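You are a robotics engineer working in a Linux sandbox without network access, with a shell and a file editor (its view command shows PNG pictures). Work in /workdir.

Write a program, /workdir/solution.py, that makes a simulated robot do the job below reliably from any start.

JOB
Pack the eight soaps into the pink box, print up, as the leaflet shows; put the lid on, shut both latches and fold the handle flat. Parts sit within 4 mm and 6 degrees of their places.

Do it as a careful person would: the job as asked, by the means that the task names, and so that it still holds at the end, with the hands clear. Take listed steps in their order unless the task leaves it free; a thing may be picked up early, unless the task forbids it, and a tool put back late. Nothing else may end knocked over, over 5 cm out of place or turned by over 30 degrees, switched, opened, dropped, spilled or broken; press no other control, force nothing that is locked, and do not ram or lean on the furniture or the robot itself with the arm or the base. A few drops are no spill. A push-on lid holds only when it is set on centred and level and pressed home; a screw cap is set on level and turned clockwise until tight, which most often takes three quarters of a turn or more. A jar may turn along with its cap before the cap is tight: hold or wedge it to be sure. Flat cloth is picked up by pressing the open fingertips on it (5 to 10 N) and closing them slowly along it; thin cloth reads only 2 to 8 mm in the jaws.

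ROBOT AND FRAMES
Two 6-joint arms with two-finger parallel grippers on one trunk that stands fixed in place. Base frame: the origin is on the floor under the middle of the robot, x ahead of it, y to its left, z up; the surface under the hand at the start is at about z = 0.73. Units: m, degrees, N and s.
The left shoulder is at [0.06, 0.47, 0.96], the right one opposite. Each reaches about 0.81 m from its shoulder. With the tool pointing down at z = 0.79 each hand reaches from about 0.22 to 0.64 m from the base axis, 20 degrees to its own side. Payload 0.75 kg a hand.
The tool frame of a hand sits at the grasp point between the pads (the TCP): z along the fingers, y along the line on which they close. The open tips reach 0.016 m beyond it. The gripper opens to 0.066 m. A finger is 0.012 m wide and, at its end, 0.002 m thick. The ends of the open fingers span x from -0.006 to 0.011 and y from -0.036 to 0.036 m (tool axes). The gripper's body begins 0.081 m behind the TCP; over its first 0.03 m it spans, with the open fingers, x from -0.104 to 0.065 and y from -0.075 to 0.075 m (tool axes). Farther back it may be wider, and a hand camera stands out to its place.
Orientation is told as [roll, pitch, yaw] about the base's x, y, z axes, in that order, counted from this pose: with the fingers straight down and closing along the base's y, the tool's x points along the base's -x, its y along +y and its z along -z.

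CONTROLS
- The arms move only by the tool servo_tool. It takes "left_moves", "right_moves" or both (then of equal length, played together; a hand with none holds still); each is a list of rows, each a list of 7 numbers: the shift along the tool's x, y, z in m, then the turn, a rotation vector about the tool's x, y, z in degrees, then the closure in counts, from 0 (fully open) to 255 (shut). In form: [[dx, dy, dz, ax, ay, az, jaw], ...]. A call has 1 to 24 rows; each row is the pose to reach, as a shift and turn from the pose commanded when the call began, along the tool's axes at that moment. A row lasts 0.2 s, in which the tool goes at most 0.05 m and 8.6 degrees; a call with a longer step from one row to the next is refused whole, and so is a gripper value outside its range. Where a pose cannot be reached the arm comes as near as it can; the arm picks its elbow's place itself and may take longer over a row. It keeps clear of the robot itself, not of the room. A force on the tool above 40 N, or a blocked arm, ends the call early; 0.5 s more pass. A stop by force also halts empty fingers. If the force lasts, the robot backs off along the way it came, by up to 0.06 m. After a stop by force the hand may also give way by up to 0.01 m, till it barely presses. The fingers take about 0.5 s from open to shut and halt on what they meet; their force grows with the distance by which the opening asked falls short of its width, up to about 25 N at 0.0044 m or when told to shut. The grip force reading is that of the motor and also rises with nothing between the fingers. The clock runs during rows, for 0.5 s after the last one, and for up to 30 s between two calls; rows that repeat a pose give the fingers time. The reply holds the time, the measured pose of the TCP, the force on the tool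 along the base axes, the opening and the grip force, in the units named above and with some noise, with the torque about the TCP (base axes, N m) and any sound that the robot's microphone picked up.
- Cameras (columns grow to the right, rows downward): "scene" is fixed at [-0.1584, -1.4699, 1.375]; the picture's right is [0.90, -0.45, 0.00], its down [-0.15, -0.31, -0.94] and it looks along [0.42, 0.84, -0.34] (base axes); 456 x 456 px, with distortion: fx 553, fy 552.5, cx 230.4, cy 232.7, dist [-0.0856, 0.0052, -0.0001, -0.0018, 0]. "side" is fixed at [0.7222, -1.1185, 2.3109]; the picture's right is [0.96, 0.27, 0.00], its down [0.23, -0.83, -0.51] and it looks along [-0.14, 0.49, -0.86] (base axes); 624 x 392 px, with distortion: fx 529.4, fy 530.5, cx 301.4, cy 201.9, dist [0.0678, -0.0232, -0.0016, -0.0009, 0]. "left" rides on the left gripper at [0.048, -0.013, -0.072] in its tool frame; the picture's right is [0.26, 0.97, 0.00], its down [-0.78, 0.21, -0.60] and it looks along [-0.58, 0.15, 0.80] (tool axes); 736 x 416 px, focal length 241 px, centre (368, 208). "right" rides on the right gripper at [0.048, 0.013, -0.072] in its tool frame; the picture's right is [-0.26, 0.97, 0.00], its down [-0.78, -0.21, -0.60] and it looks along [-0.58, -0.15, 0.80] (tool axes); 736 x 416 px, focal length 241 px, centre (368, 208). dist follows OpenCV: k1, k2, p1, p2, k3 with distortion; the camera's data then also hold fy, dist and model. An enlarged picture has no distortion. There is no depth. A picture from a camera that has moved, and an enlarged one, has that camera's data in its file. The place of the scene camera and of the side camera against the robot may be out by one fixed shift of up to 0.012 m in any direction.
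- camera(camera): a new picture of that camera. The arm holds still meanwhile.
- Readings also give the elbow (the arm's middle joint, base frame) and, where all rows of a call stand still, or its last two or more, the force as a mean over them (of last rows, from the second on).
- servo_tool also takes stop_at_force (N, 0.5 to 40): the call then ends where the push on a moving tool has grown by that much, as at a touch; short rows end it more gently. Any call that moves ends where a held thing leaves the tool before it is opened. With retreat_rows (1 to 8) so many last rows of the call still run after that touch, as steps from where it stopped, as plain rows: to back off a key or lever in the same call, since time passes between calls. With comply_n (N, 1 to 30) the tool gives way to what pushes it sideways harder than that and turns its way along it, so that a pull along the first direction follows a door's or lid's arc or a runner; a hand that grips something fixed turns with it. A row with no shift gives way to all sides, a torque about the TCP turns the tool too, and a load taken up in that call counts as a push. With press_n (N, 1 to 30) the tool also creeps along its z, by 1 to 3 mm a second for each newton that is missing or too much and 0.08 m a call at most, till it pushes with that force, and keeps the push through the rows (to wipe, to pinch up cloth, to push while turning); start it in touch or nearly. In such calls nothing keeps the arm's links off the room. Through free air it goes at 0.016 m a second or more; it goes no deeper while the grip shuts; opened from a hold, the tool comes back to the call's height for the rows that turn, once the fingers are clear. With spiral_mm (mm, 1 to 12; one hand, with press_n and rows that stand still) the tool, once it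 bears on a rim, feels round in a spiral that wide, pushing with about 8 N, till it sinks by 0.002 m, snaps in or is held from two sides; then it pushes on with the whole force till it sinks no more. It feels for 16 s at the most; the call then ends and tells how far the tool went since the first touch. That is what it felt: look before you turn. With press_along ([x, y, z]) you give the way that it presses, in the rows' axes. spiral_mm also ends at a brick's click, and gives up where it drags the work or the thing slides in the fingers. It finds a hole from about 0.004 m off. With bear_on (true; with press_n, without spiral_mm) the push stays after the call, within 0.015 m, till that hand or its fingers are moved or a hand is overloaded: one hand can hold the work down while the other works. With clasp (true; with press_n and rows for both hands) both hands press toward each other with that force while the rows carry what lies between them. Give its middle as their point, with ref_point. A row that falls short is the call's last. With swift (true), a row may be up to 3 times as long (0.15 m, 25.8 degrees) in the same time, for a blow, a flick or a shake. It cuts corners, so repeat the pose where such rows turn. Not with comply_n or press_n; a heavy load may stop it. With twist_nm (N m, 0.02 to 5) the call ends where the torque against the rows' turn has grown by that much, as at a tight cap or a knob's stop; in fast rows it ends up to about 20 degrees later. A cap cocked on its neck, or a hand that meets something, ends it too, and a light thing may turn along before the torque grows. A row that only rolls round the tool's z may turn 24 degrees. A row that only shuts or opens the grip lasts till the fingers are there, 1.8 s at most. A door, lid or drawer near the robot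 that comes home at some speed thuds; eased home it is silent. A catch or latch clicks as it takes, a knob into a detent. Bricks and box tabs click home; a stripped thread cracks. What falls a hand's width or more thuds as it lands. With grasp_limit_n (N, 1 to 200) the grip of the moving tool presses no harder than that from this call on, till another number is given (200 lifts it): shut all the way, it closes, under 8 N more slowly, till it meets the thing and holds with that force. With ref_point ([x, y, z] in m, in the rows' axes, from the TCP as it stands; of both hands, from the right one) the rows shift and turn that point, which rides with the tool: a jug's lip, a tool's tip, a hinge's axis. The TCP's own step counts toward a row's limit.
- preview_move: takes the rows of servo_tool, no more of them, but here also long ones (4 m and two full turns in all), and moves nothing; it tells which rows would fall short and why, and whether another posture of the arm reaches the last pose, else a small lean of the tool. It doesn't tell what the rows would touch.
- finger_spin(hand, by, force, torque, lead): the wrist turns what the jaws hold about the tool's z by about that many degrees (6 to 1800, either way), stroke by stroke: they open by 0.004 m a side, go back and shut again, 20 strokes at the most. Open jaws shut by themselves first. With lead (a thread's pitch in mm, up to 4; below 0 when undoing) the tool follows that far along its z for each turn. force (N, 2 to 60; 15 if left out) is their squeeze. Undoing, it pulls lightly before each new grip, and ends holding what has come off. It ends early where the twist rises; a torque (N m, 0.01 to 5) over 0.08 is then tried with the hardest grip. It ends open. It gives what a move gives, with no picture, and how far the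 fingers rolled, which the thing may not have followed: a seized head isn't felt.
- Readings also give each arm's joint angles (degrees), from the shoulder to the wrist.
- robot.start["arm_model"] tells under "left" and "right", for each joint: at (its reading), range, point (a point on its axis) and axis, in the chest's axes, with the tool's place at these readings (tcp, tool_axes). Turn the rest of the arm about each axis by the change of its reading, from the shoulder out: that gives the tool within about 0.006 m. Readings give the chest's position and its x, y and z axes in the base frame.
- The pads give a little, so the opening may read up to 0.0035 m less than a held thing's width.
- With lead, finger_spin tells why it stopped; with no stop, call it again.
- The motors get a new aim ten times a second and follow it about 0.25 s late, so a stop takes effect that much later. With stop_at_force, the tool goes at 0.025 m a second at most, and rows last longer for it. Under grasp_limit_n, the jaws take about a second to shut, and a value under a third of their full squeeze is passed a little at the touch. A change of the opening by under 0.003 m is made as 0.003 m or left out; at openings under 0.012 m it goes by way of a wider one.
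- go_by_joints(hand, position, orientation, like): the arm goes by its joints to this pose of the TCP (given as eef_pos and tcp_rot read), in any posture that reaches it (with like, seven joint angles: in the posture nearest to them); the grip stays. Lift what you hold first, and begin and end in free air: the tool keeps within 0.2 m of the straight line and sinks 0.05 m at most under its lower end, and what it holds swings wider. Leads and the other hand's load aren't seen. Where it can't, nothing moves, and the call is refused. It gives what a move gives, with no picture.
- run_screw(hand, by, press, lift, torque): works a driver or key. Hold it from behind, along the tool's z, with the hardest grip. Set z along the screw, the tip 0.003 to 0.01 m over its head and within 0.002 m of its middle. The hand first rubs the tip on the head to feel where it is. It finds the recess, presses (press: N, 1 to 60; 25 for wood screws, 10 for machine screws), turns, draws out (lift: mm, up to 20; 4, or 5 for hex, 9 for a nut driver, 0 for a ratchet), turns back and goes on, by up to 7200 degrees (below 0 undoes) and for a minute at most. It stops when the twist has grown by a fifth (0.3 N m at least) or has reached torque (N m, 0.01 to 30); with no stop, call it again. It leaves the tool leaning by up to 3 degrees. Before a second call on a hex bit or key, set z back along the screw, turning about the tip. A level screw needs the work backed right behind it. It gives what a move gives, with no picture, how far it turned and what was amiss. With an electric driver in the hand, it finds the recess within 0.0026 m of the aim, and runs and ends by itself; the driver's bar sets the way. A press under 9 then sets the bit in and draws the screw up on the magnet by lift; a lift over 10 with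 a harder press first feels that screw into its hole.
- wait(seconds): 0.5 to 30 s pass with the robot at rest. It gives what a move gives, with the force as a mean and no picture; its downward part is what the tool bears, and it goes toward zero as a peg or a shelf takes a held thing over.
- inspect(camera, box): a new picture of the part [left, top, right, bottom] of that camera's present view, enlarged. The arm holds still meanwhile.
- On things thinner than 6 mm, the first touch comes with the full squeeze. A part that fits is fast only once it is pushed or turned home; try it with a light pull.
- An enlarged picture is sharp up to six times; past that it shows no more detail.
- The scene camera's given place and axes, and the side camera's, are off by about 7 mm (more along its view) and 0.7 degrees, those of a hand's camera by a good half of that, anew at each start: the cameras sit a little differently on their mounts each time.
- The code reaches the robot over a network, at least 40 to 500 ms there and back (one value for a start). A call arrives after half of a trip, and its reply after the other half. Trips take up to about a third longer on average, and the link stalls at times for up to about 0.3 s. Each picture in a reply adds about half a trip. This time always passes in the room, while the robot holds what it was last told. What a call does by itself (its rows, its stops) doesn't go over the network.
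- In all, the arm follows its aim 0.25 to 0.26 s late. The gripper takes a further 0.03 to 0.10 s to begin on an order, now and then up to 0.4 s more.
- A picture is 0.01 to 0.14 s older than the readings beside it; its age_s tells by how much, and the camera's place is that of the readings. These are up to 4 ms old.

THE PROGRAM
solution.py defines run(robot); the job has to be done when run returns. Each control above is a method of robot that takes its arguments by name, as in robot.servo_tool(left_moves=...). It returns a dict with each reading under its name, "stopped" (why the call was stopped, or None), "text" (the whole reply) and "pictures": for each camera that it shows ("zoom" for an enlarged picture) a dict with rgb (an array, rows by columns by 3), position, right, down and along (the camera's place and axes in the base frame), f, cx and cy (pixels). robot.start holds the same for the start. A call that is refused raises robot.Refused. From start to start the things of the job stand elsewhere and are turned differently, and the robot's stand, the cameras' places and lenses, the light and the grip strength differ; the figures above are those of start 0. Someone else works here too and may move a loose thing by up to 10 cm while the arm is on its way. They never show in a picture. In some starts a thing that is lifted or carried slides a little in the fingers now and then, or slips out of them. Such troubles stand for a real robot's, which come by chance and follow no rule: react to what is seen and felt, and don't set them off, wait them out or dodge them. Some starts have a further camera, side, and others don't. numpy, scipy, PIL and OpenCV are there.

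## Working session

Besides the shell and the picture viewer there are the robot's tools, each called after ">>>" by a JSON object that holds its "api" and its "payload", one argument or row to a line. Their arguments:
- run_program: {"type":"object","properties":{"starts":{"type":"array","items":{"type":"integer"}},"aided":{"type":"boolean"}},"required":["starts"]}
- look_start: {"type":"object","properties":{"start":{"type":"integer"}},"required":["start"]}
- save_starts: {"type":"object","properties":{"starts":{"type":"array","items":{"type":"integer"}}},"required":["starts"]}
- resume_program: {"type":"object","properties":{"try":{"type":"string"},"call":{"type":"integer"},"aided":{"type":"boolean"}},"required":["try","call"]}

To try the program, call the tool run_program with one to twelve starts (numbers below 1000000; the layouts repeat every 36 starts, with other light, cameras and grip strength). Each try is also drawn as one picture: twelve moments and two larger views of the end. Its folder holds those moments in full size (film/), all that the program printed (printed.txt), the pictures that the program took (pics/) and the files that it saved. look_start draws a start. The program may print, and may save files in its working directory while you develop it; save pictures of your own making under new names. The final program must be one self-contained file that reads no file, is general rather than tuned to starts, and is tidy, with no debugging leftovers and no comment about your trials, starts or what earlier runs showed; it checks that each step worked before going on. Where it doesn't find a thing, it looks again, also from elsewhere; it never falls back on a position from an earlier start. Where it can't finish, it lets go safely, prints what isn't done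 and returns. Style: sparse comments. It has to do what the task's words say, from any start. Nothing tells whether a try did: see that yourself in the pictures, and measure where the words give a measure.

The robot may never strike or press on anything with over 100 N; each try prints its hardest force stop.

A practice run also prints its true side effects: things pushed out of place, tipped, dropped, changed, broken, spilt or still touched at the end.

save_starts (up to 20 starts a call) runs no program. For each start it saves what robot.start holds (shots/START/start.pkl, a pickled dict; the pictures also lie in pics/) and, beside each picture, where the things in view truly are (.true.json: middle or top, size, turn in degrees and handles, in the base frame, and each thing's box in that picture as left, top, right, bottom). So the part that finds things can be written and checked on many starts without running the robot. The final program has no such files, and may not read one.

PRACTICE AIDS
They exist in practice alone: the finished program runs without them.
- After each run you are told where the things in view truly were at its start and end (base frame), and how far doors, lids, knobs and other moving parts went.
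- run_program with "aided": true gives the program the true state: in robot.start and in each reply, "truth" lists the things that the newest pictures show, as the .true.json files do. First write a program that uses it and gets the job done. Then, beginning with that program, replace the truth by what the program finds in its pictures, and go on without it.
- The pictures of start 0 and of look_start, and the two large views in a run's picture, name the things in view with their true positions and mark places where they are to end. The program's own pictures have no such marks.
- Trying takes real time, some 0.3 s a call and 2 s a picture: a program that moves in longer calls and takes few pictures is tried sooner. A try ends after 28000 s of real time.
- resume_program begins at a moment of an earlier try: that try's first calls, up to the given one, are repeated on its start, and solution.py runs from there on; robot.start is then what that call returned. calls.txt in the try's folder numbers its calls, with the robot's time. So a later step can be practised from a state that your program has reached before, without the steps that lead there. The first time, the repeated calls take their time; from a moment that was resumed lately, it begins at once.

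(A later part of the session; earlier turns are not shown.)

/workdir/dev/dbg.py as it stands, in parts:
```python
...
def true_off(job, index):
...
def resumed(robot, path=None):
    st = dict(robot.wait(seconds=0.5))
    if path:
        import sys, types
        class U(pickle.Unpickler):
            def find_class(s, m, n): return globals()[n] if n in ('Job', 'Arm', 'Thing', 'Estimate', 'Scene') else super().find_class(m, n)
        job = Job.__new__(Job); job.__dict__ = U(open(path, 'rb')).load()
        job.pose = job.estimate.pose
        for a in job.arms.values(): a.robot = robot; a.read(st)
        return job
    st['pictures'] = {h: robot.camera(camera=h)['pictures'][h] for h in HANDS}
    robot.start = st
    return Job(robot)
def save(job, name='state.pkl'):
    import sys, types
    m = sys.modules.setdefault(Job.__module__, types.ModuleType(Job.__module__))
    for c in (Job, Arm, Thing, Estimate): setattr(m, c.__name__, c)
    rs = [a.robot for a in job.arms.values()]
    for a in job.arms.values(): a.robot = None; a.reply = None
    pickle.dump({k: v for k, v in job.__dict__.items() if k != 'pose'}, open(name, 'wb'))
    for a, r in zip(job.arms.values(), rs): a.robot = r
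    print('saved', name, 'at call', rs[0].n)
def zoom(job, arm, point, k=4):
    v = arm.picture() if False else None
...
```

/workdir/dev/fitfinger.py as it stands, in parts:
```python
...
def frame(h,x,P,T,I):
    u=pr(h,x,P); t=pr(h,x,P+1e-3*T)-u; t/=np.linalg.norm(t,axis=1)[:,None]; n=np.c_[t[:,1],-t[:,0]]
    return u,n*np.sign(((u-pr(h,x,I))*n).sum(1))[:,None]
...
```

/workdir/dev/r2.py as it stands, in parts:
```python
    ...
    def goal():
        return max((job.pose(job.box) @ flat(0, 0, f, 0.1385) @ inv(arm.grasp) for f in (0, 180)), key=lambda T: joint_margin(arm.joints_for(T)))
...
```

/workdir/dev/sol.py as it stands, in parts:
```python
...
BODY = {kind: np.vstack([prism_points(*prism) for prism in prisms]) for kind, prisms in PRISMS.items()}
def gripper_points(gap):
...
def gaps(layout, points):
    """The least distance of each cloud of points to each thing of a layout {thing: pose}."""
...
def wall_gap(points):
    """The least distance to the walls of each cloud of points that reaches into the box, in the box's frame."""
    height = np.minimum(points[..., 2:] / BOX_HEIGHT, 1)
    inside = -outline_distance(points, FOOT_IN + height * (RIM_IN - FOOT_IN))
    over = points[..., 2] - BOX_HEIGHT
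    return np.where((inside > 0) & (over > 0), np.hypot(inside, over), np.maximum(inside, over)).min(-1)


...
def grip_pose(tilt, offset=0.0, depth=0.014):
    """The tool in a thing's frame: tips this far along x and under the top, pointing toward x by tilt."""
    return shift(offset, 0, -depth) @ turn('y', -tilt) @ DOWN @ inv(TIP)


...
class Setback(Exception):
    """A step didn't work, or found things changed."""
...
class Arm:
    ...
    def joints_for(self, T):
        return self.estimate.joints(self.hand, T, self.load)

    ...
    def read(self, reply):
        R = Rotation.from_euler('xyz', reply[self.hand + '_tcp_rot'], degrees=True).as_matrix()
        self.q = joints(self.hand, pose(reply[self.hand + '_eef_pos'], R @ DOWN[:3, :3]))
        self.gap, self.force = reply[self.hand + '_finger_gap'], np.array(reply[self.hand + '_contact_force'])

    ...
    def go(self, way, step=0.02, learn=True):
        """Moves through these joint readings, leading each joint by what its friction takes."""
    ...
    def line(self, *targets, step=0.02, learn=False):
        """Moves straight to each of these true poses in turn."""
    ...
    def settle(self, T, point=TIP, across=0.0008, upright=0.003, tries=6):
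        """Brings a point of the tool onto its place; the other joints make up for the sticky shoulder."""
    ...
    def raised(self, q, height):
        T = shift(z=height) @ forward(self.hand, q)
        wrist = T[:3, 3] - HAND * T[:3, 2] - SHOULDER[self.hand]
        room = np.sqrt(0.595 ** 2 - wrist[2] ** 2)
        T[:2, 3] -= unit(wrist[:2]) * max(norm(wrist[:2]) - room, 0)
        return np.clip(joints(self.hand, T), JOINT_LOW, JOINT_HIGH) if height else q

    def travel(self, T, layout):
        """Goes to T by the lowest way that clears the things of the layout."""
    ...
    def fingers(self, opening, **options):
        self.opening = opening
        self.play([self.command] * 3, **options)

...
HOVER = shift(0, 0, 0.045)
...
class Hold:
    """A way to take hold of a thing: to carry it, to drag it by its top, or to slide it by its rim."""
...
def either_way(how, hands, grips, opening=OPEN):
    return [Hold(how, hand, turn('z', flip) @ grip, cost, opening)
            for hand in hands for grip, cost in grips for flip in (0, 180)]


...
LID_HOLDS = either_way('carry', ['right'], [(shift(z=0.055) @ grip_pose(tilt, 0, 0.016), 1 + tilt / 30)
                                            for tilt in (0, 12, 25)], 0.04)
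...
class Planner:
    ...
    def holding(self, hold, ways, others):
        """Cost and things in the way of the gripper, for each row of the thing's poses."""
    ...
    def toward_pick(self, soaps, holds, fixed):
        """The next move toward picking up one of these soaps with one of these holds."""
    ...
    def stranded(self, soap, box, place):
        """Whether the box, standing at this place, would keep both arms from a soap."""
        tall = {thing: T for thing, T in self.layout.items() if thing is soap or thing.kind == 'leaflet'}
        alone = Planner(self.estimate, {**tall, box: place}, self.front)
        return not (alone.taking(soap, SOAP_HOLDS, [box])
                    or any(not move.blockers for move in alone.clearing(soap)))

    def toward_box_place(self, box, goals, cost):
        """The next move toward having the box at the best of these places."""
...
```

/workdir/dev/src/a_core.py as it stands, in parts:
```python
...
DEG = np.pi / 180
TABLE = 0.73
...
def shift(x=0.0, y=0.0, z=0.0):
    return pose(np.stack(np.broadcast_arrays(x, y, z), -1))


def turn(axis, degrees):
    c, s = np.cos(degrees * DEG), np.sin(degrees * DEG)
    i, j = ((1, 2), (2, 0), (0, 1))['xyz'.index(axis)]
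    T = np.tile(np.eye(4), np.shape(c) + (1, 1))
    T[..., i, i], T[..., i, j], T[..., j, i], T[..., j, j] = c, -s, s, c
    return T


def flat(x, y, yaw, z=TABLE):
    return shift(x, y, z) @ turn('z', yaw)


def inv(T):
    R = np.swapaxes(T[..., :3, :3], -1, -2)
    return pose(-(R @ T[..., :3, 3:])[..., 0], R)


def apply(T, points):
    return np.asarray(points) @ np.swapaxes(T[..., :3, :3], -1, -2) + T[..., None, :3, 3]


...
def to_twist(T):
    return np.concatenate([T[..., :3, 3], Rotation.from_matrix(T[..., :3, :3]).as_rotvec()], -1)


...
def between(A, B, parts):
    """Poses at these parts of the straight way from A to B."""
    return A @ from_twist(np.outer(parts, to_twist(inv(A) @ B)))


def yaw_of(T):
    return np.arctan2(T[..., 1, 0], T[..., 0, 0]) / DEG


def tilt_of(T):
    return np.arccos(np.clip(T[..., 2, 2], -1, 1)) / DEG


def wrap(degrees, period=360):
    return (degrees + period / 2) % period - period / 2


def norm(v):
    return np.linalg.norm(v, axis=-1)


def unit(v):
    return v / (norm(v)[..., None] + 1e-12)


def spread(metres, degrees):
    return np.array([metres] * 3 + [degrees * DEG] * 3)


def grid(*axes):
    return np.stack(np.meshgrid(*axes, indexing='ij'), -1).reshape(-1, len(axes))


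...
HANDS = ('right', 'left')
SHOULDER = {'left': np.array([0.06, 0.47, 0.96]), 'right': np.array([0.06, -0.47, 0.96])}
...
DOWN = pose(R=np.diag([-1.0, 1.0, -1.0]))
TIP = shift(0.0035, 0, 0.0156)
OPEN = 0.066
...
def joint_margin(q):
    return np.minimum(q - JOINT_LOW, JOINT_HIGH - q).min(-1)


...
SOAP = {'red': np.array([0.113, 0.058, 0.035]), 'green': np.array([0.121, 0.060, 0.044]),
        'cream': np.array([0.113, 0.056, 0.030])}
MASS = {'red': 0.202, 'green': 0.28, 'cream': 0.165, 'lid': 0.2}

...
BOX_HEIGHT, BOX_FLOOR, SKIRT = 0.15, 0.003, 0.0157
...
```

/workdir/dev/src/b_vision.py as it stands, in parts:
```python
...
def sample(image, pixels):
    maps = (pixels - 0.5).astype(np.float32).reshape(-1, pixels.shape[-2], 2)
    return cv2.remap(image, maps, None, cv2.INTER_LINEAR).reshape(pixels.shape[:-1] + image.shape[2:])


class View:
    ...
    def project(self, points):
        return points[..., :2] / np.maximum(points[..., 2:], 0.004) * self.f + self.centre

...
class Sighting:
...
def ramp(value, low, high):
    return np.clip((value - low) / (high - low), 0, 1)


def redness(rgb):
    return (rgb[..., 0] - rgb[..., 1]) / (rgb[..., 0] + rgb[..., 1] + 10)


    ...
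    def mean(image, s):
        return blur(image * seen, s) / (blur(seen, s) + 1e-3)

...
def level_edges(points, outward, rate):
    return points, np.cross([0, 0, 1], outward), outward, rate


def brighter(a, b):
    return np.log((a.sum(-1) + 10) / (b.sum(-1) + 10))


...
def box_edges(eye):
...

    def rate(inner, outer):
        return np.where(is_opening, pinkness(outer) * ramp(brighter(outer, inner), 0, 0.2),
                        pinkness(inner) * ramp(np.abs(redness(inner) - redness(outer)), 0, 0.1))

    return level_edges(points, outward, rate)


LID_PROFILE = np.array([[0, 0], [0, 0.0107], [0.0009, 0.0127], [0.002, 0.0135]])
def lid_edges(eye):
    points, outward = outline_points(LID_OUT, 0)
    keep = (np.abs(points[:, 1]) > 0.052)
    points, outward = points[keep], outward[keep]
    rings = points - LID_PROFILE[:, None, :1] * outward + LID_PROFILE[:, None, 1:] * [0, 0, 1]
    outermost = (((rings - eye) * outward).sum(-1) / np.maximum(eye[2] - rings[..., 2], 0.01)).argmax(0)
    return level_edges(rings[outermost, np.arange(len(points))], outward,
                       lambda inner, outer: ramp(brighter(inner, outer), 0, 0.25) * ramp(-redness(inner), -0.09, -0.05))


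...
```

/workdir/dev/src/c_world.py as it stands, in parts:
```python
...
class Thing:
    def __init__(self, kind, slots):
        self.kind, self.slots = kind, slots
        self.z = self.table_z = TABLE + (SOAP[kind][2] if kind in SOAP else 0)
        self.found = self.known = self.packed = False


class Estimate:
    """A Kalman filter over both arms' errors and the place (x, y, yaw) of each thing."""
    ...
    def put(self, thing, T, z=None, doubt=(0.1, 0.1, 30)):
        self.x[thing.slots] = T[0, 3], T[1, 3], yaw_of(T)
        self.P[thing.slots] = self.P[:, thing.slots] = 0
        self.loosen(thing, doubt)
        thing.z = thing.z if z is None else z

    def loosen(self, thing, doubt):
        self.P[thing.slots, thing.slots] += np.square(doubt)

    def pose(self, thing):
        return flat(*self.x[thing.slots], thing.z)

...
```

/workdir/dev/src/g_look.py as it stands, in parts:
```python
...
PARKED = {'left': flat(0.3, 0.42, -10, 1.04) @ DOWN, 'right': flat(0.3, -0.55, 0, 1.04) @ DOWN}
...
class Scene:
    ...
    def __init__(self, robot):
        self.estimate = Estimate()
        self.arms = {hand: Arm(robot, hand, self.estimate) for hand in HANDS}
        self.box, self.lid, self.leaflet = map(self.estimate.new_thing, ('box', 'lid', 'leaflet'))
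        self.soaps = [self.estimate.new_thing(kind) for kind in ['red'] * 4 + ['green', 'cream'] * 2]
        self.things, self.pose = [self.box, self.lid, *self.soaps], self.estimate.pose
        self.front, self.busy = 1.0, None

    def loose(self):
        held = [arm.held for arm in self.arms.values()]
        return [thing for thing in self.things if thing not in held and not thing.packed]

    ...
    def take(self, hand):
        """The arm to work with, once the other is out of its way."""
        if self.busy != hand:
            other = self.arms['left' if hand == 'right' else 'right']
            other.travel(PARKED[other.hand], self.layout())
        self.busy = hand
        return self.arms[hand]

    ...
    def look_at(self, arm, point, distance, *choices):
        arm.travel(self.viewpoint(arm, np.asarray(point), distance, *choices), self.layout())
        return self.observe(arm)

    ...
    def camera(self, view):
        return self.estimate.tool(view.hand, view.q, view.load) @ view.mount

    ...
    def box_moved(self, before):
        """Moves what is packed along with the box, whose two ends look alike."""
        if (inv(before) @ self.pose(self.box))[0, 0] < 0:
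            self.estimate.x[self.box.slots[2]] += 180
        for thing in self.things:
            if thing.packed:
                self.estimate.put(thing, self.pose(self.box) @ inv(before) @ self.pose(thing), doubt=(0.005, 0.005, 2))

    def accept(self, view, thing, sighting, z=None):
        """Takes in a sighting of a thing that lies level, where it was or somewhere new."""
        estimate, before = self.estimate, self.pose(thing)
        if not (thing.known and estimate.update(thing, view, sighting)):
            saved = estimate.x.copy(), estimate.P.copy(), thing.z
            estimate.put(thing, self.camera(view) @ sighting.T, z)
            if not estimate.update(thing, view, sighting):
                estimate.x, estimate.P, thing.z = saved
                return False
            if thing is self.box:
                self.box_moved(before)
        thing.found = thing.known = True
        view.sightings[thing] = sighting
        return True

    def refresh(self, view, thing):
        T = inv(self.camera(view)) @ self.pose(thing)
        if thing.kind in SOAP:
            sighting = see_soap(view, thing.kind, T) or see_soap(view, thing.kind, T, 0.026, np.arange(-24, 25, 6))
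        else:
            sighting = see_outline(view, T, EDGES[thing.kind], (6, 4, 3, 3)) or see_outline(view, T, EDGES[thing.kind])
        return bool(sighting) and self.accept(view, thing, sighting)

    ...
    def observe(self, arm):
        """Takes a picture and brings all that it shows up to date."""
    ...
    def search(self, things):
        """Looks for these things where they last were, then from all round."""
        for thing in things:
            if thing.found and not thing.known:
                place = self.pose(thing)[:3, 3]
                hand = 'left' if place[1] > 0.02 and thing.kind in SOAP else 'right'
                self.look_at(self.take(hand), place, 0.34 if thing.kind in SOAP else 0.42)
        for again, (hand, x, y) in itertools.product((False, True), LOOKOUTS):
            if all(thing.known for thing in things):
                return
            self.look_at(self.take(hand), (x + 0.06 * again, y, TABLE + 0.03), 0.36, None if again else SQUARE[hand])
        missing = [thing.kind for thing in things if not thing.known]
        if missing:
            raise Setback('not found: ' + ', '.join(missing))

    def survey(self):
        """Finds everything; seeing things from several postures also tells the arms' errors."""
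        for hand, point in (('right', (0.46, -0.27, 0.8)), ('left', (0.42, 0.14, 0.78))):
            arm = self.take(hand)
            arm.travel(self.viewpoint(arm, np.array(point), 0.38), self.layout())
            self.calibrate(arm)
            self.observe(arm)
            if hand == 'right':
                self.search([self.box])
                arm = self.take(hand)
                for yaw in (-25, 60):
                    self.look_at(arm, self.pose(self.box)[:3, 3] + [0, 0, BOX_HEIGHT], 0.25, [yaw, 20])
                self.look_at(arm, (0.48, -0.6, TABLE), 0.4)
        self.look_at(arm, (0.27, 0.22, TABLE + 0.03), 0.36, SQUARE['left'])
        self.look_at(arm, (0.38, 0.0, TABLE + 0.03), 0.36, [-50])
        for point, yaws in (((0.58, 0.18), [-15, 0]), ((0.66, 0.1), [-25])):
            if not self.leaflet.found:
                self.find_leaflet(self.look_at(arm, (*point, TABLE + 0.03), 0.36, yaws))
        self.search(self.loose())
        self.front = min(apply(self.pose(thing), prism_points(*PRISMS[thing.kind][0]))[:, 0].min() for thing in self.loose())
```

```bash
cd /workdir && rm dev/src/h_job.py && cat > dev/src/h_handle.py <<'E'
# ---------------------------------------------------------------- moving things about

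def up(height):
    return shift(z=height)


def grip_width(thing):
    return SOAP[thing.kind][1] if thing.kind in SOAP else 0.0065


class Handling(Scene):
    def approach(self, thing, hold, height=0.045):
        """Hovers over a thing until a fresh picture finds it right under the hand."""
        arm = self.take(hold.hand)
        arm.opening = hold.opening
        for _ in range(3):
            planned = self.pose(thing)
            arm.travel(up(height) @ planned @ hold.grip, self.layout())
            if abs(arm.gap - hold.opening) > 0.004:
                arm.fingers(hold.opening)
            view = self.observe(arm)
            if thing not in view.sightings and not (thing.known and self.refresh(view, thing)):
                thing.known = False
                raise Setback(f'the {thing.name} is not where it was')
            change = to_twist(inv(planned) @ self.pose(thing))
            if norm(change[:2]) > 0.02 or abs(change[5]) > 12 * DEG:
                raise Setback(f'the {thing.name} lies elsewhere')
            if norm(change[:2]) < 0.008:
                break
        T = self.pose(thing) @ hold.grip
        if gaps(self.layout(thing), apply(T, hold.points)).min() < 0:
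            raise Setback(f'something is in the way at the {thing.name}')
        return arm, T

    def lower(self, arm, T, point=TIP, slack=0.002):
        """Goes down to T; False if something holds the tool up."""
        arm.line(T, step=0.012)
        for _ in range(3):
            high = arm.miss(T, point)[2]
            if high < slack or high > 0.007:
                break
            arm.line(up(-0.001) @ T)
        return arm.miss(T, point)[2] < slack + 0.002

    def grasp(self, arm, thing, T, lift):
        """Goes down round a thing, shuts the fingers on it and lifts it."""
        top = apply(self.pose(thing), BODY[thing.kind])[:, 2].max()
        above = up(top + 0.007 - apply(T, gripper_points(arm.opening))[:, 2].min()) @ T
        arm.line(above, learn=True)
        arm.settle(above)
        if not self.lower(arm, T):
            raise Setback(f'a finger landed on the {thing.name}')
        opening = arm.opening
        arm.fingers(0)
        if not -0.005 < arm.gap - grip_width(thing) < 0.003:
            arm.fingers(opening)
            raise Setback(f'the fingers missed the {thing.name}')
        arm.held, arm.grasp, thing.packed = thing, inv(arm.tool) @ self.pose(thing), False
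        arm.line(up(lift) @ arm.tool, step=0.012)
        self.check_held(arm)

    def pick(self, thing, hold):
        arm, T = self.approach(thing, hold)
        self.grasp(arm, thing, T, 0.04)
        return arm

    def check_held(self, arm):
        """Looks at what the hand holds, and at what else is in view."""
        for _ in range(2):
            view = self.observe(arm)
            if view.grasp is not None:
                return view
        raise Setback(f'the {arm.held.name} is not seen in the fingers')

    def release(self, arm, height=0.045):
        thing, T = arm.held, arm.tool @ arm.grasp
        arm.fingers(OPEN if thing.kind in SOAP else 0.04)
        arm.held = None
        self.estimate.put(thing, T, doubt=(0.004, 0.004, 3))
        arm.line(up(height) @ arm.tool, step=0.015)

    def set_down(self, arm, goal):
        arm.travel(up(0.035) @ goal @ inv(arm.grasp), self.layout())
        self.observe(arm)
        self.lower(arm, up(-0.0005) @ goal @ inv(arm.grasp), arm.grasp)
        arm.held.z = arm.held.table_z
        self.release(arm)

    def put_aside(self, arm):
        """Sets what the hand holds down on the nearest free place."""
        thing, layout, here = arm.held, self.layout(), arm.tool @ arm.grasp
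        planner = Planner(self.estimate, layout, self.front)
        goals = planner.places(thing, np.arange(0.27, 0.62, 0.03), np.arange(-0.75, 0.35, 0.03),
                               yaw_of(here) + np.arange(-90, 91, 45))
        cost, blocked = planner.holding(Hold('carry', arm.hand, inv(arm.grasp), 0), goals[:, None], layout)
        room = gaps(layout, apply(goals, BODY[thing.kind])).min(1)
        cost += norm(goals[:, :2, 3] - here[:2, 3]) + 2 * ramp(-room, -0.04, -0.01) + 10 * (blocked.any(1) | (room < 0.01))
        if cost.min() > 10:
            raise Setback(f'no free place for the {thing.name}')
        self.set_down(arm, goals[cost.argmin()])

    def carry(self, move):
        self.set_down(self.pick(move.thing, move.hold), move.goal)

    def slide(self, move):
        """Pinches the box's rim and slides the box along the table."""
        hold = move.hold
        arm, T = self.approach(self.box, hold)
        arm.line(up(0.02) @ T, learn=True)
        arm.settle(up(0.02) @ T, across=0.0015)
        self.lower(arm, T)
        arm.fingers(0)
        before = self.pose(self.box)
        grip = inv(before) @ arm.tool
        try:
            if not 0.006 < arm.gap < 0.02:
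                raise Setback('the fingers missed the rim')
            arm.line(*between(before, move.goal, np.linspace(0.25, 1, 4)) @ grip, step=0.015)
        finally:
            self.estimate.put(self.box, arm.tool @ inv(grip), doubt=(0.01, 0.01, 5))
            self.box_moved(before)
            arm.fingers(hold.opening)
        arm.line(HOVER @ arm.tool)
        self.look_in_box(arm)

    def drag(self, move):
        """Presses the fingertips on a thing and draws it along the table."""
        thing, hold = move.thing, move.hold
        arm, T = self.approach(thing, hold, 0.035)
        arm.line(up(-0.02) @ T, step=0.01)
        arm.line(up(-0.02) @ move.goal @ hold.grip, step=0.01)
        self.estimate.put(thing, arm.tool @ inv(hold.grip), doubt=(0.02, 0.02, 15))
        arm.line(HOVER @ move.goal @ hold.grip)
        self.observe(arm)

    def make(self, move):
        print('move', move.thing.kind, move.hold.how, move.hold.hand, self.pose(move.thing)[:2, 3].round(3), move.goal[:2, 3].round(3), yaw_of(move.goal).round())  # DEBUG
        {'carry': self.carry, 'slide': self.slide, 'drag': self.drag}[move.hold.how](move)

    def planner(self):
        self.search([thing for thing in self.loose() if not thing.known])
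        return Planner(self.estimate, self.layout(), self.front)

    def fetch(self, kind, holds):
        """Gets a thing of this kind into the right hand, making room and handing it over as needed."""
        for _ in range(10):
            planner = self.planner()
            move = planner.toward_pick([thing for thing in self.loose() if thing.kind == kind], holds, [self.box])
            if not move:
                break
            if move.goal is None:
                return self.pick(move.thing, move.hold)
            self.make(move)
        raise Setback(f'no {NAMES[kind]} comes within reach')

    def look_in_box(self, arm, distance=0.22):
        box = self.pose(self.box)
        yaw = wrap(yaw_of(box) - 90, 180) + 15
        return self.look_at(arm, box[:3, 3] + [0, 0, BOX_HEIGHT], distance, [yaw], (-10, 0, 10, 20), (-0.08, -0.27, 1))

    def back_off(self, arm):
        """Draws the hand straight up from between things."""
        points = apply(arm.tool, arm.points())
        near = gaps({self.box: self.pose(self.box)}, points)[0] < 0.01
        rise = TABLE + (BOX_HEIGHT + 0.025 if near else 0.07) - points[:, 2].min()
        if rise > 0.005:
            arm.go([arm.raised(arm.q, part * rise) for part in (0.33, 0.67, 1)], learn=False)

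    def recover(self):
        """Frees both hands after a setback."""
        for arm in self.arms.values():
            thing = arm.held
            if thing:
                arm.fingers(0)
                if arm.gap < max(grip_width(thing) - 0.008, 0.0015):
                    self.estimate.put(thing, arm.tool @ arm.grasp, thing.table_z)
                    arm.held, thing.known = None, False
            self.back_off(arm)
            if arm.held:
                self.observe(arm)
                self.put_aside(arm)


E
cat > dev/src/i_pack.py <<'E'
# ---------------------------------------------------------------- packing

SLOT_PITCH = 0.071
SLOTS = [('red', -1), ('red', 1), ('green', 0)] * 2 + [('cream', -1), ('cream', 1)]


def slot_pose(index):
    """Where a soap belongs, in the box's frame."""
    column = SLOTS[index][1]
    top = BOX_FLOOR + sum(SOAP[kind][2] for kind, other in SLOTS[:index + 1] if other == column)
    return shift(column * SLOT_PITCH, 0, top) @ turn('z', 90)


def slot_grip(index):
    """In the first layer the hand leans, so that its cameras clear the rim and the walls."""
    return grip_pose(15, 0.016, 0.013) if index < 2 else grip_pose(9, 0.007, 0.013) if index == 2 else grip_pose(0, 0, 0.015)


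def rocked(kind, roll, pitch):
    """A soap tipped about its middle and raised to stand on its lowest edge."""
    middle = up(-SOAP[kind][2] / 2)
    T = turn('y', pitch) @ turn('x', roll)
    half = SOAP[kind] / 2 - 0.003
    return up(np.abs(T[..., 2, :3]) @ half - half[2]) @ middle @ T @ inv(middle)


def handy(box):
    """Whether the right arm can fill a box that stands so, and the arms can reach its latches."""
    x, y, askew = box[..., 0, 3], box[..., 1, 3], wrap(yaw_of(box) - 90, 180)
    left_end = np.stack([x - 0.33 * np.sin(askew * DEG), y + 0.33 * np.cos(askew * DEG)], -1)
    return ((0.36 < x) & (x < 0.535) & (-0.355 < y) & (y < -0.2) & (np.abs(askew) < 17)
            & (norm(left_end - SHOULDER['left'][:2]) < 0.6))


class Packing(Handling):
    def __init__(self, robot):
        super().__init__(robot)
        self.filled, self.tries = {}, [0] * len(SLOTS)

    def station_box(self):
        """Brings the box to where both arms can work on it, its long side toward the robot."""
        for _ in range(14):
            planner = self.planner()
            soaps = [soap for soap in self.loose() if soap.kind in SOAP]
            if handy(self.pose(self.box)) and (self.filled or not any(
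                    planner.stranded(soap, self.box, self.pose(self.box)) for soap in soaps)):
                return
            goals = planner.places(self.box, np.arange(0.38, 0.53, 0.02), np.arange(-0.34, -0.21, 0.02),
                                   [80, 90, 100, -80, -90, -100])
            goals = goals[handy(shift(0.015, -0.012) @ goals)]
            cost = 12 * norm(goals[:, :2, 3] - [0.44, -0.27]) + np.abs(wrap(yaw_of(goals) - 93, 180)) / 20
            move = planner.toward_box_place(self.box, goals, cost)
            if not move:
                break
            self.make(move)
        raise Setback('no room for the box')

    def placing_pose(self, arm, index):
        """The tool's pose that sets the held soap in its slot, as level as the walls allow."""
        kind, box = arm.held.kind, self.pose(self.box)
        slot = max((slot_pose(index) @ turn('z', flip) for flip in (0, 180)),
                   key=lambda T: -(box @ T @ inv(arm.grasp))[0, 0])
        angles = grid(np.arange(-18.0, 19), np.arange(-6.0, 7, 2))
        tools = slot @ rocked(kind, *angles.T) @ inv(arm.grasp)
        room = wall_gap(apply(tools, gripper_points(OPEN)))
        best = (np.abs(angles) @ [1, 3] + 4000 * np.maximum(0.0045 - room, 0)).argmin()
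        print('placing', index, angles[best], room[best].round(4))  # DEBUG
        if room[best] < 0.0005:
            raise Setback(f'the {arm.held.name} sits badly in the fingers')
        return box @ tools[best]

    def set_in(self, arm, index):
        """Lowers the held soap into its slot and lets go."""
        soap, top = arm.held, TABLE + slot_pose(index)[2, 3]
        middle = up(-SOAP[soap.kind][2] / 2)
        T = self.placing_pose(arm, index)
        rise = min((arm.tool @ arm.grasp)[2, 3], TABLE + BOX_HEIGHT + 0.025 + SOAP[soap.kind][2]) - top
        arm.line(up(rise) @ T, up(0.011) @ T, learn=True)
        for _ in range(3):
            grasp = arm.grasp
            arm.settle(up(0.003) @ T, grasp @ middle, 0.0007, 0.002)
            self.check_held(arm)
            if (np.abs(to_twist(inv(grasp) @ arm.grasp)) > spread(0.0008, 1.5)).any():
                T = self.placing_pose(arm, index)
            miss = arm.miss(T, arm.grasp @ middle)
            print('settled', (miss * 1000).round(1), arm.force)  # DEBUG
            if norm(miss[:2]) < 0.0016 and miss[2] < 0.006:
                break
        if miss[2] > 0.008:
            raise Setback(f'the {soap.name} does not go down')
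        soap.z, soap.packed, self.filled[index] = top, True, soap
        self.tries[index] += 1
        held = arm.tool @ arm.grasp
        self.release(arm, TABLE + BOX_HEIGHT + 0.04 - top)
        self.estimate.put(soap, flat(*(held @ middle)[:2, 3], yaw_of(held)), doubt=(0.004, 0.004, 3))

    def misfit(self, index):
        """How far a packed soap lies from its slot, as a part of what the job allows."""
        off = inv(self.pose(self.box) @ slot_pose(index)) @ self.pose(self.filled[index])
        return max(norm(off[:2, 3]) / 0.004, abs(wrap(yaw_of(off), 180)) / 6)

    def regrip(self, soap):
        """Takes hold of a soap in the box again."""
        arm, box, here = self.take('right'), self.pose(self.box), self.pose(soap)
        here = here @ turn('z', 180 * (here[0, 0] < 0))
        choices = grid(np.arange(-20, 21, 2), np.arange(0, 25, 3), np.arange(-0.01, 0.031, 0.005))
        roll, tilt, offset = choices.T
        tools = (here @ shift(offset, 0, -0.009 - 0.033 * np.abs(np.sin(roll * DEG)))
                 @ turn('x', roll) @ turn('y', -tilt) @ DOWN @ inv(TIP))
        points = apply(tools, gripper_points(OPEN))
        room = wall_gap(apply(inv(box), points))
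        others = {other: self.pose(other) for other in self.soaps if other.packed and other is not soap}
        if others:
            room = np.minimum(room, gaps(others, points).min(1) + 0.002)
        best = (np.abs(choices) @ [1, 0.3, 200] + 4000 * np.maximum(0.004 - room, 0)).argmin()
        print('regrip', choices[best], room[best])  # DEBUG
        if room[best] < 0:
            raise Setback(f'the fingers have no room at the {soap.name}')
        arm.opening = OPEN
        arm.travel(up(TABLE + BOX_HEIGHT + 0.04 - soap.z) @ tools[best], self.layout())
        self.grasp(arm, soap, tools[best], 0.012)
        return arm

    def pack_next(self):
        """Sets the next soap in, or one that is out of place again, and looks at the result."""
        index = self.unfinished_slots()[0]
        if index in self.filled:
            arm = self.regrip(self.filled[index])
            del self.filled[index]
        else:
            self.station_box()
            arm = self.fetch(SLOTS[index][0], either_way('carry', ['right'], [(slot_grip(index), 1)]))
            expected = self.pose(self.box)
            view = self.look_in_box(arm, 0.19)
            if self.box not in view.sightings or norm((self.pose(self.box) - expected)[:2, 3]) > 0.015:
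                self.box.known = False
                raise Setback('the box is not where it was')
        self.set_in(arm, index)
        view = self.look_in_box(arm)
        soap = self.filled[index]
        off = inv(slot_pose(index)) @ inv(self.pose(self.box)) @ self.pose(soap)  # DEBUG
        print('PACKED', index, soap in view.sightings, self.box in view.sightings, (off[:2, 3] * 1000).round(1), wrap(yaw_of(off), 180).round(1), 'true', true_off(self, index))  # DEBUG

    def unfinished_slots(self):
        def uncovered(index):
            return not any(other > index and SLOTS[other][1] == SLOTS[index][1] for other in self.filled)

        askew = [index for index in self.filled if uncovered(index) and self.tries[index] < 5
                 and self.misfit(index) > 0.55 + 0.07 * self.tries[index]]
        return askew + [index for index in range(len(SLOTS)) if index not in self.filled]


E
cat > dev/src/j_close.py <<'E'
# ---------------------------------------------------------------- lid, latches and handle

LID_SEAT = 0.139
LATCH_HINGE = shift(0.158, 0, 0.126 - LID_SEAT)
HANDLE_HINGE, HANDLE_RADIUS = up(0.018), 0.0345
HANDLE = np.array([[side * x, 0, r] for side in (1, -1) for x, r in (
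    (0.005, 0.0345), (0.015, 0.0345), (0.025, 0.0345), (0.035, 0.0338), (0.043, 0.031), (0.05, 0.026),
    (0.054, 0.019), (0.053, 0.012))])


class Stroke:
    """A fingertip's path at a latch: x outward from the hinge and z up, in mm, for a tool that leans inward."""

    def __init__(self, lean, opening, finger, path):
        self.lean, self.opening, self.finger = lean, opening, finger
        self.path = shift(np.array(path)[:, 0] / 1000, 0, np.array(path)[:, 1] / 1000)

    def tools(self, hinge, swing, flip):
        """The tool along the path, swung in the plane of its pads."""
        square = turn('y', self.lean) @ DOWN @ turn('z', flip)
        swung = square @ turn('y', swing)
        aside = pose([0, -0.025 * swung[1, 2], 0] - 0.0045 * abs(np.sin(swing * DEG)) * square[:3, 2])
        tip = TIP @ shift(0, np.sign(square[2, 1]) * self.finger * self.opening / 2)
        return hinge @ self.path @ aside @ swung @ inv(tip)


# The upper finger drags the hanging flap out by its lip; then the lower one sweeps it up and pushes it shut.
PULL = Stroke(40, 0.03, 1, [(48, 28), (10, -13), (1, -25), (12, -26), (21, -20), (27, -11), (31, -3), (38, 28)])
SWEEP = Stroke(76, OPEN, -1, [(55, -26), (5, -33), (14, -22), (21, -10), (21, 6), (15, 16), (9, 19), (0, 19), (45, 22)])


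def handle_angle(view, lid):
    """How far the handle leans from upright toward the lid's y: where the picture is darker than on both sides."""
    angles = np.arange(-94.0, 95, 2)
    bar = view.project(apply(lid @ HANDLE_HINGE @ turn('x', -angles), HANDLE))
    along = np.concatenate([np.gradient(half, axis=1) for half in np.split(bar, 2, 1)], 1)
    across = unit(along)[..., ::-1] * [1, -1] * view.f / norm(lid[:3, 3])
    light = np.log(view.grey + 5)
    inner = np.mean([sample(light, bar + k * across) for k in (-0.0015, 0, 0.0015)], 0)
    outer = np.minimum(*(sample(light, bar + k * across) for k in (-0.007, 0.007)))
    score = (np.clip(outer - inner, -0.1, 0.4) * (sample(view.free, bar) > 0.99)).mean(1)
    return angles[score.argmax()] if score.max() > 0.06 else None


def tab_is_covered(view, lid):
    """Whether a latch's grey lip hides the white tab at the end of the lid toward its x."""
    ys = np.linspace(-0.02, 0.02, 9)
    tab, top = (view.project(apply(lid, grid(xs, ys, [z]))) for xs, z in (([0.158, 0.16], 0.01), ([0.143, 0.146], 0.0135)))
    shown = (sample(view.free, tab) > 0.99) & (sample(view.free, top) > 0.99)
    print('tab', shown.sum(), np.median((sample(view.grey, tab) / sample(view.grey, top))[shown]))  # DEBUG
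    return shown.sum() > 5 and np.median((sample(view.grey, tab) / sample(view.grey, top))[shown]) < 0.8


class Closing(Packing):
    def __init__(self, robot):
        super().__init__(robot)
        self.open_ends, self.folded = [-90, 90], False

    def lid_frame(self, end=90):
        """The lid's pose with x toward the robot's left (90) or right (-90)."""
        lid = self.pose(self.lid)
        return lid @ turn('z', 180 * (lid[1, 0] * end < 0))

    def put_lid(self):
        self.station_box()
        arm = self.take('right')
        if self.box not in self.look_in_box(arm).sightings:
            self.box.known = False
            raise Setback('the box is not where it was')
        arm = self.fetch('lid', LID_HOLDS)
        seat = max((self.pose(self.box) @ flat(0, 0, flip, LID_SEAT) for flip in (0, 180)),
                   key=lambda T: joint_margin(arm.joints_for(up(0.045) @ T @ inv(arm.grasp))))
        seat = inv(self.pose(self.box)) @ seat

        def over(height):
            return up(height) @ self.pose(self.box) @ seat @ inv(arm.grasp)

        arm.travel(over(0.045), self.layout())
        self.check_held(arm)
        arm.line(over(0.022), learn=True)
        arm.settle(over(0.015), arm.grasp)
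        self.check_held(arm)
        arm.settle(over(0.013), arm.grasp)
        self.lower(arm, over(-0.003), arm.grasp, 0.004)
        self.check_held(arm)
        lid = inv(self.pose(self.box)) @ arm.tool @ arm.grasp
        print('lid', (lid[:3, 3] * 1000).round(1), tilt_of(lid), arm.force)  # DEBUG
        if lid[2, 3] > LID_SEAT + 0.004:
            self.box.known = False
            raise Setback('the lid does not go down')
        self.lid.z, self.lid.packed = TABLE + LID_SEAT, True
        self.release(arm, 0.06)
        arm.opening = OPEN
        self.check_lid(self.look_in_box(arm, 0.25))

    def check_lid(self, view):
        """The lid has to be seen level at its seat's height."""
        if self.lid not in view.sightings:
            raise Setback('the lid is not seen on its seat')
        lid = inv(self.pose(self.box)) @ self.camera(view) @ view.sightings[self.lid].T  # DEBUG
        print('lid seen', (lid[:3, 3] * 1000).round(1), tilt_of(lid))  # DEBUG
        return view.sightings[self.lid].T

    def facing(self, hand, T, end):
        """A place from which the camera sees the lid from above with the tool turned as at T, or None."""
        arm, turned = self.arms[hand], pose(R=T[:3, :3])
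        rays = unit(grid(np.arange(-0.9, 0.91, 0.1), [-0.42, -0.55], [1]))
        rays = rays[-(rays @ (turned @ arm.mount)[2, :3]) > 0.64]
        rays = np.concatenate([0.28 * rays, 0.33 * rays])
        places = pose(apply(self.lid_frame(end), [[0.04, 0, 0.012]]) - apply(turned @ arm.mount, rays), T[:3, :3])
        q = arm.joints_for(places)
        usable = ((joint_margin(q) > 0) & (q[:, 2] > 13) & (places[:, 0, 3] > 0.2)
                  & (gaps(self.layout(), apply(places, gripper_points(OPEN))).min(1) > 0.02))
        return min(places[usable], key=lambda place: norm((place - T)[:3, 3])) if usable.any() else None

    def line_up(self, stroke, end):
        """Chooses an arm and its posture for a stroke, and looks at the lid from there."""
        layout = self.layout(self.box, self.lid)
        for swing, hand, flip in itertools.product((0, 10, -10, 20, -20, 32, -32, 45, -45), HANDS, (90, -90)):
            tools = stroke.tools(self.lid_frame(end) @ LATCH_HINGE, swing, -flip * np.sign(end))
            q = self.arms[hand].joints_for(tools)
            if joint_margin(q).min() < 3 or q[:, 2].min() < 17 or gaps(layout, apply(tools, gripper_points(OPEN))).min() < 0.015:
                continue
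            place = self.facing(hand, tools[0], end)
            if place is not None:
                arm = self.take(hand)
                arm.opening = stroke.opening
                arm.travel(place, self.layout())
                self.check_lid(self.observe(arm))
                print('stroke', hand, swing, flip, q[1])  # DEBUG
                return arm, stroke.tools(self.lid_frame(end) @ LATCH_HINGE, swing, -flip * np.sign(end)), place
        raise Setback('a latch is out of reach')

    def pull_latch(self, end):
        arm, tools, _ = self.line_up(PULL, end)
        arm.travel(tools[0], self.layout())
        arm.line(tools[1], learn=True)
        arm.settle(tools[1], across=0.001, upright=0.002)
        arm.line(*tools[2:], step=0.008)
        self.observe(arm); print('pulled', angles(arm))  # DEBUG

    def sweep_latch(self, end):
        """Gives whether the latch clicked, and whether it looks shut."""
        arm, tools, place = self.line_up(SWEEP, end)
        arm.travel(tools[0], self.layout())
        arm.line(tools[1], learn=True)
        arm.line(*tools[2:-2], step=0.008)
        for part in (0.6, 1.2, 1.8):
            if 'click' in arm.heard:
                break
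            arm.line(between(tools[-3], tools[-2], [part])[0], step=0.008)
        clicked = 'click' in arm.heard
        arm.line(tools[-1])
        arm.travel(place, self.layout())
        self.estimate.loosen(self.lid, (0.003, 0.003, 1))
        view = self.observe(arm)
        print('swept', clicked, part, angles(arm))  # DEBUG
        lid = self.check_lid(view)
        return clicked, tab_is_covered(view, lid @ inv(self.pose(self.lid)) @ self.lid_frame(end))

    def shut_latch(self):
        end = self.open_ends[0]
        self.pull_latch(end)
        clicked, covered = self.sweep_latch(end)
        if not (clicked and covered):
            covered = self.sweep_latch(end)[1]
        if not covered:
            raise Setback('a latch has not shut')
        self.open_ends.remove(end)

    def see_handle(self):
        arm, lid = self.take('right'), self.lid_frame()
        arm.opening = 0.03
        view = self.look_at(arm, lid[:3, 3] + [0, 0, 0.02], 0.26, [yaw_of(lid) - 75], (22, 32), (0, -0.5, 1))
        angle = handle_angle(view, self.check_lid(view) @ inv(self.pose(self.lid)) @ self.lid_frame())
        print('handle', angle, angles(arm))  # DEBUG
        if angle is None:
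            raise Setback('the handle is not seen')
        return arm, angle

    def push_handle(self, arm, side, path, settle=False):
        """Leads both fingertips along a path: mm toward one side of the handle's hinge and over it."""
        hinge, path = self.lid_frame() @ HANDLE_HINGE, np.array(path) / 1000
        for tilt in (0, 8, 16, 24):
            tools = hinge @ shift(0, side * path[:, 0], path[:, 1]) @ turn('z', -90) @ grip_pose(tilt, 0, 0)
            if arm.joints_for(tools)[:, 2].min() > 17:
                break
        arm.travel(up(0.03) @ tools[0], self.layout())
        arm.line(tools[0], learn=True)
        arm.settle(tools[0], across=0.001, upright=0.002)
        arm.line(*tools[1:], step=0.008)
        print('pushed', (arm.miss(tools[-1]) * 1000).round(1), arm.force)  # DEBUG
        arm.line(up(0.03) @ shift(*(tools[-2] - tools[-1])[:3, 3] / 2) @ tools[-1])

    def fold_handle(self):
        """The handle folds to one side only; a light nudge tells which."""
        arm, angle = self.see_handle()
        for nudge, side in itertools.product((7, 11), (-1, 1)):
            if abs(angle) < 5:
                self.push_handle(arm, side, [(-14, 28), (nudge - 7, 28)])
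                angle = self.see_handle()[1]
        if abs(angle) < 5:
            raise Setback('the handle does not give')
        side = np.sign(angle)
        if abs(angle) < 45:
            self.push_handle(arm, side, [(-14, 28), (0, 27), (12, 21), (22, 12)])
            angle = self.see_handle()[1]
        for depth in (0, -4, -8):
            if 45 <= abs(angle) < 84:
                reach, height = 34.5 * np.sin(abs(angle) * DEG), 34.5 * np.cos(angle * DEG)
                self.push_handle(arm, side, [(reach, height + 12), (33, height / 2), (34, depth)])
                angle = self.see_handle()[1]
        if abs(angle) < 84:
            raise Setback('the handle is not flat')
        self.folded = True


E
cat > dev/src/k_run.py <<'E'
# ---------------------------------------------------------------- the job

class Job(Closing):
    def steps(self):
        """Each step's name, whether it is still to do, and the action that works on it."""
        return (('finding the things', not self.surveyed, self.survey),
                ('packing the soaps', not self.lid.packed and bool(self.unfinished_slots()), self.pack_next),
                ('putting the lid on', not self.lid.packed, self.put_lid),
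                ('shutting the latches', bool(self.open_ends), self.shut_latch),
                ('folding the handle', not self.folded, self.fold_handle))

    def attempt(self, action):
        try:
            action()
            return True
        except (Setback, self.robot.Refused) as setback:
            print('Setback:', setback)
            return False

    def work(self):
        setbacks = 0
        while setbacks < 6:
            actions = [action for _, to_do, action in self.steps() if to_do]
            if not actions:
                break
            if self.attempt(actions[0]):
                setbacks = 0
                checkpoint(self)  # DEBUG
            else:
                setbacks += 1
                any(self.attempt(self.recover) for _ in range(3))
        for arm in self.arms.values():
            self.attempt(lambda: arm.travel(PARKED[arm.hand], self.layout()))
        left = [name for name, to_do, _ in self.steps() if to_do]
        print('Not done: ' + ', '.join(left) if left else 'The box is packed and shut.')


def run(robot):
    Job(robot).work()
E
python - <<'E'
p='dev/src/c_world.py'; s=open(p).read()
s=s.replace("self.kind, self.slots = kind, slots","self.kind, self.name, self.slots = kind, NAMES[kind], slots")
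open(p,'w').write(s)
p='dev/src/a_core.py'; s=open(p).read()
s=s.replace("MASS = {","NAMES = {'box': 'box', 'lid': 'lid', 'leaflet': 'leaflet', **{kind: kind + ' soap' for kind in SOAP}}\nMASS = {")
open(p,'w').write(s)
p='dev/src/g_look.py'; s=open(p).read()
s=s.replace("        self.estimate = Estimate()\n","        self.robot, self.estimate = robot, Estimate()\n")
s=s.replace("self.front, self.busy = 1.0, None","self.front, self.busy, self.surveyed = 1.0, None, False")
s=s.replace("for thing in self.loose())\n","for thing in self.loose())\n        self.surveyed = True\n\n\n")
s=s.replace("missing = [thing.kind for","missing = [thing.name for")
s=s.replace("""            if thing is self.box:
                self.box_moved(before)
""","""            if thing is self.box:
                self.box_moved(before)
        if thing is self.lid and thing.packed:
            estimate.put(self.box, self.pose(thing))
""")
s=s.rstrip()+'\n\n\n'
open(p,'w').write(s)
p='dev/src/b_vision.py'; s=open(p).read()
s=s.replace("""    return level_edges(rings[outermost, np.arange(len(points))], outward,
                       lambda inner, outer: ramp(brighter(inner, outer), 0, 0.25) * ramp(-redness(inner), -0.09, -0.05))
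""","""
    def rate(inner, outer):
        contrast = np.maximum(ramp(brighter(inner, outer), 0, 0.25), ramp(redness(outer) - redness(inner), 0.03, 0.1))
        return contrast * ramp(-redness(inner), -0.09, -0.05)

    return level_edges(rings[outermost, np.arange(len(points))], outward, rate)
""")
open(p,'w').write(s)
p='dev/dbg.py'; s=open(p).read()
s=s.replace("        job.pose = job.estimate.pose\n","        job.pose = job.estimate.pose; job.robot = robot\n        for t in job.things + [job.leaflet]: t.name = NAMES[t.kind]\n        for k, v in dict(surveyed=True, open_ends=[-90, 90], folded=False, tries=[0] * 8).items(): job.__dict__.setdefault(k, v)\n")
s=s.replace("if k != 'pose'}","if k not in ('pose', 'robot')}")
s=s.replace("    print('saved', name, 'at call', rs[0].n)\n","")
s+='''def checkpoint(job):
    n = job.robot.n; save(job, f's{n}.pkl'); print('-- checkpoint', n, 'cpu', round(time.process_time()), 'wall', round(time.time() - T0))
T0 = time.time()
'''
open(p,'w').write(s)
E
cat > dev/r6.py <<'E'
@guarded
def run(robot):
    job = resumed(robot, '/workdir/runs/013_start4/on.pkl')
    job.lid.z = TABLE + 0.139
    job.work()
E
cat > dev/r1.py <<'E'
@guarded
def run(robot):
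    Job(robot).work()
E
python dev/build.py dev/dbg.py dev/r6.py; python -c "import sys; sys.path.insert(0,'dev'); import sol"
```

```text
(no output)
```

>>> {"api": "resume_program", "payload": {
  "try": "013_start4",
  "call": 423,
  "aided": true
}}

```text
start 4: the program ran to its end; ended at 753 s after 31 calls; force stops 0; side effects: none; picture: runs/017_start4/film.png
truly, at the start (base frame, m): storage box middle [0.468, -0.27, 0.805], turned 104.0 degrees; soap pack middle [0.291, 0.196, 0.747], turned -96.0 degrees; soap pack middle [0.477, -0.015, 0.747], turned -96.0 degrees; soap pack middle [0.586, 0.16, 0.745], turned -129.0 degrees; soap pack middle [0.302, 0.013, 0.752], turned 83.0 degrees; soap pack middle [0.482, 0.163, 0.752], turned -90.0 degrees; soap pack middle [0.386, 0.005, 0.747], turned -88.0 degrees; soap pack middle [0.581, 0.008, 0.747], turned -103.0 degrees; soap pack middle [0.378, 0.165, 0.745], turned -95.0 degrees; soap box lid middle [0.467, -0.631, 0.741], turned -176.0 degrees; pink box left latch middle [0.506, -0.421, 0.841], turned to 168.0 degrees (shut 0.0, open 168.0); soap lid carry handle middle [0.467, -0.631, 0.773], turned to 90.0 degrees (shut 0.0, open 90.0)
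truly, at the end (base frame, m): storage box middle [0.468, -0.27, 0.805], turned 104.0 degrees; soap box lid middle [0.467, -0.272, 0.88], turned 104.0 degrees; pink box left latch middle [0.506, -0.421, 0.841], turned to 168.0 degrees (shut 0.0, open 168.0); soap lid carry handle middle [0.471, -0.271, 0.912], turned to 81.4 degrees (shut 0.0, open 90.0)
truly, parts that move: pink box left latch turns from 0 (shut) to 168 (open) degrees: 168 at the start, 167.9 to 168 on the way, 168 at the end; soap lid carry handle turns from 0 (shut) to 90 (open) degrees: 90 at the start, 81.4 to 90 on the way, 81.4 at the end
   [5] r sees   
Setback: the lid is not seen on its seat
   [8] r sees   
Setback: the lid is not seen on its seat
   [11] r sees l1.00  
lid seen [  3.3   0.2 140.2] 0.503294661876546
stroke right 0 90 [-12.5102  39.5945  70.1569  37.9868  82.8161 146.3734]
   [16] r sees   
pulled [('ll', 168.0), ('ch', 81.4), [0.468, -0.27, 104.0]]
   [19] r sees   
Setback: the lid is not seen on its seat
   [22] r sees   
Setback: the lid is not seen on its seat
   [25] r sees   
Setback: the lid is not seen on its seat
   [28] r sees   
Setback: the lid is not seen on its seat
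Not done: shutting the latches, folding the handle
```

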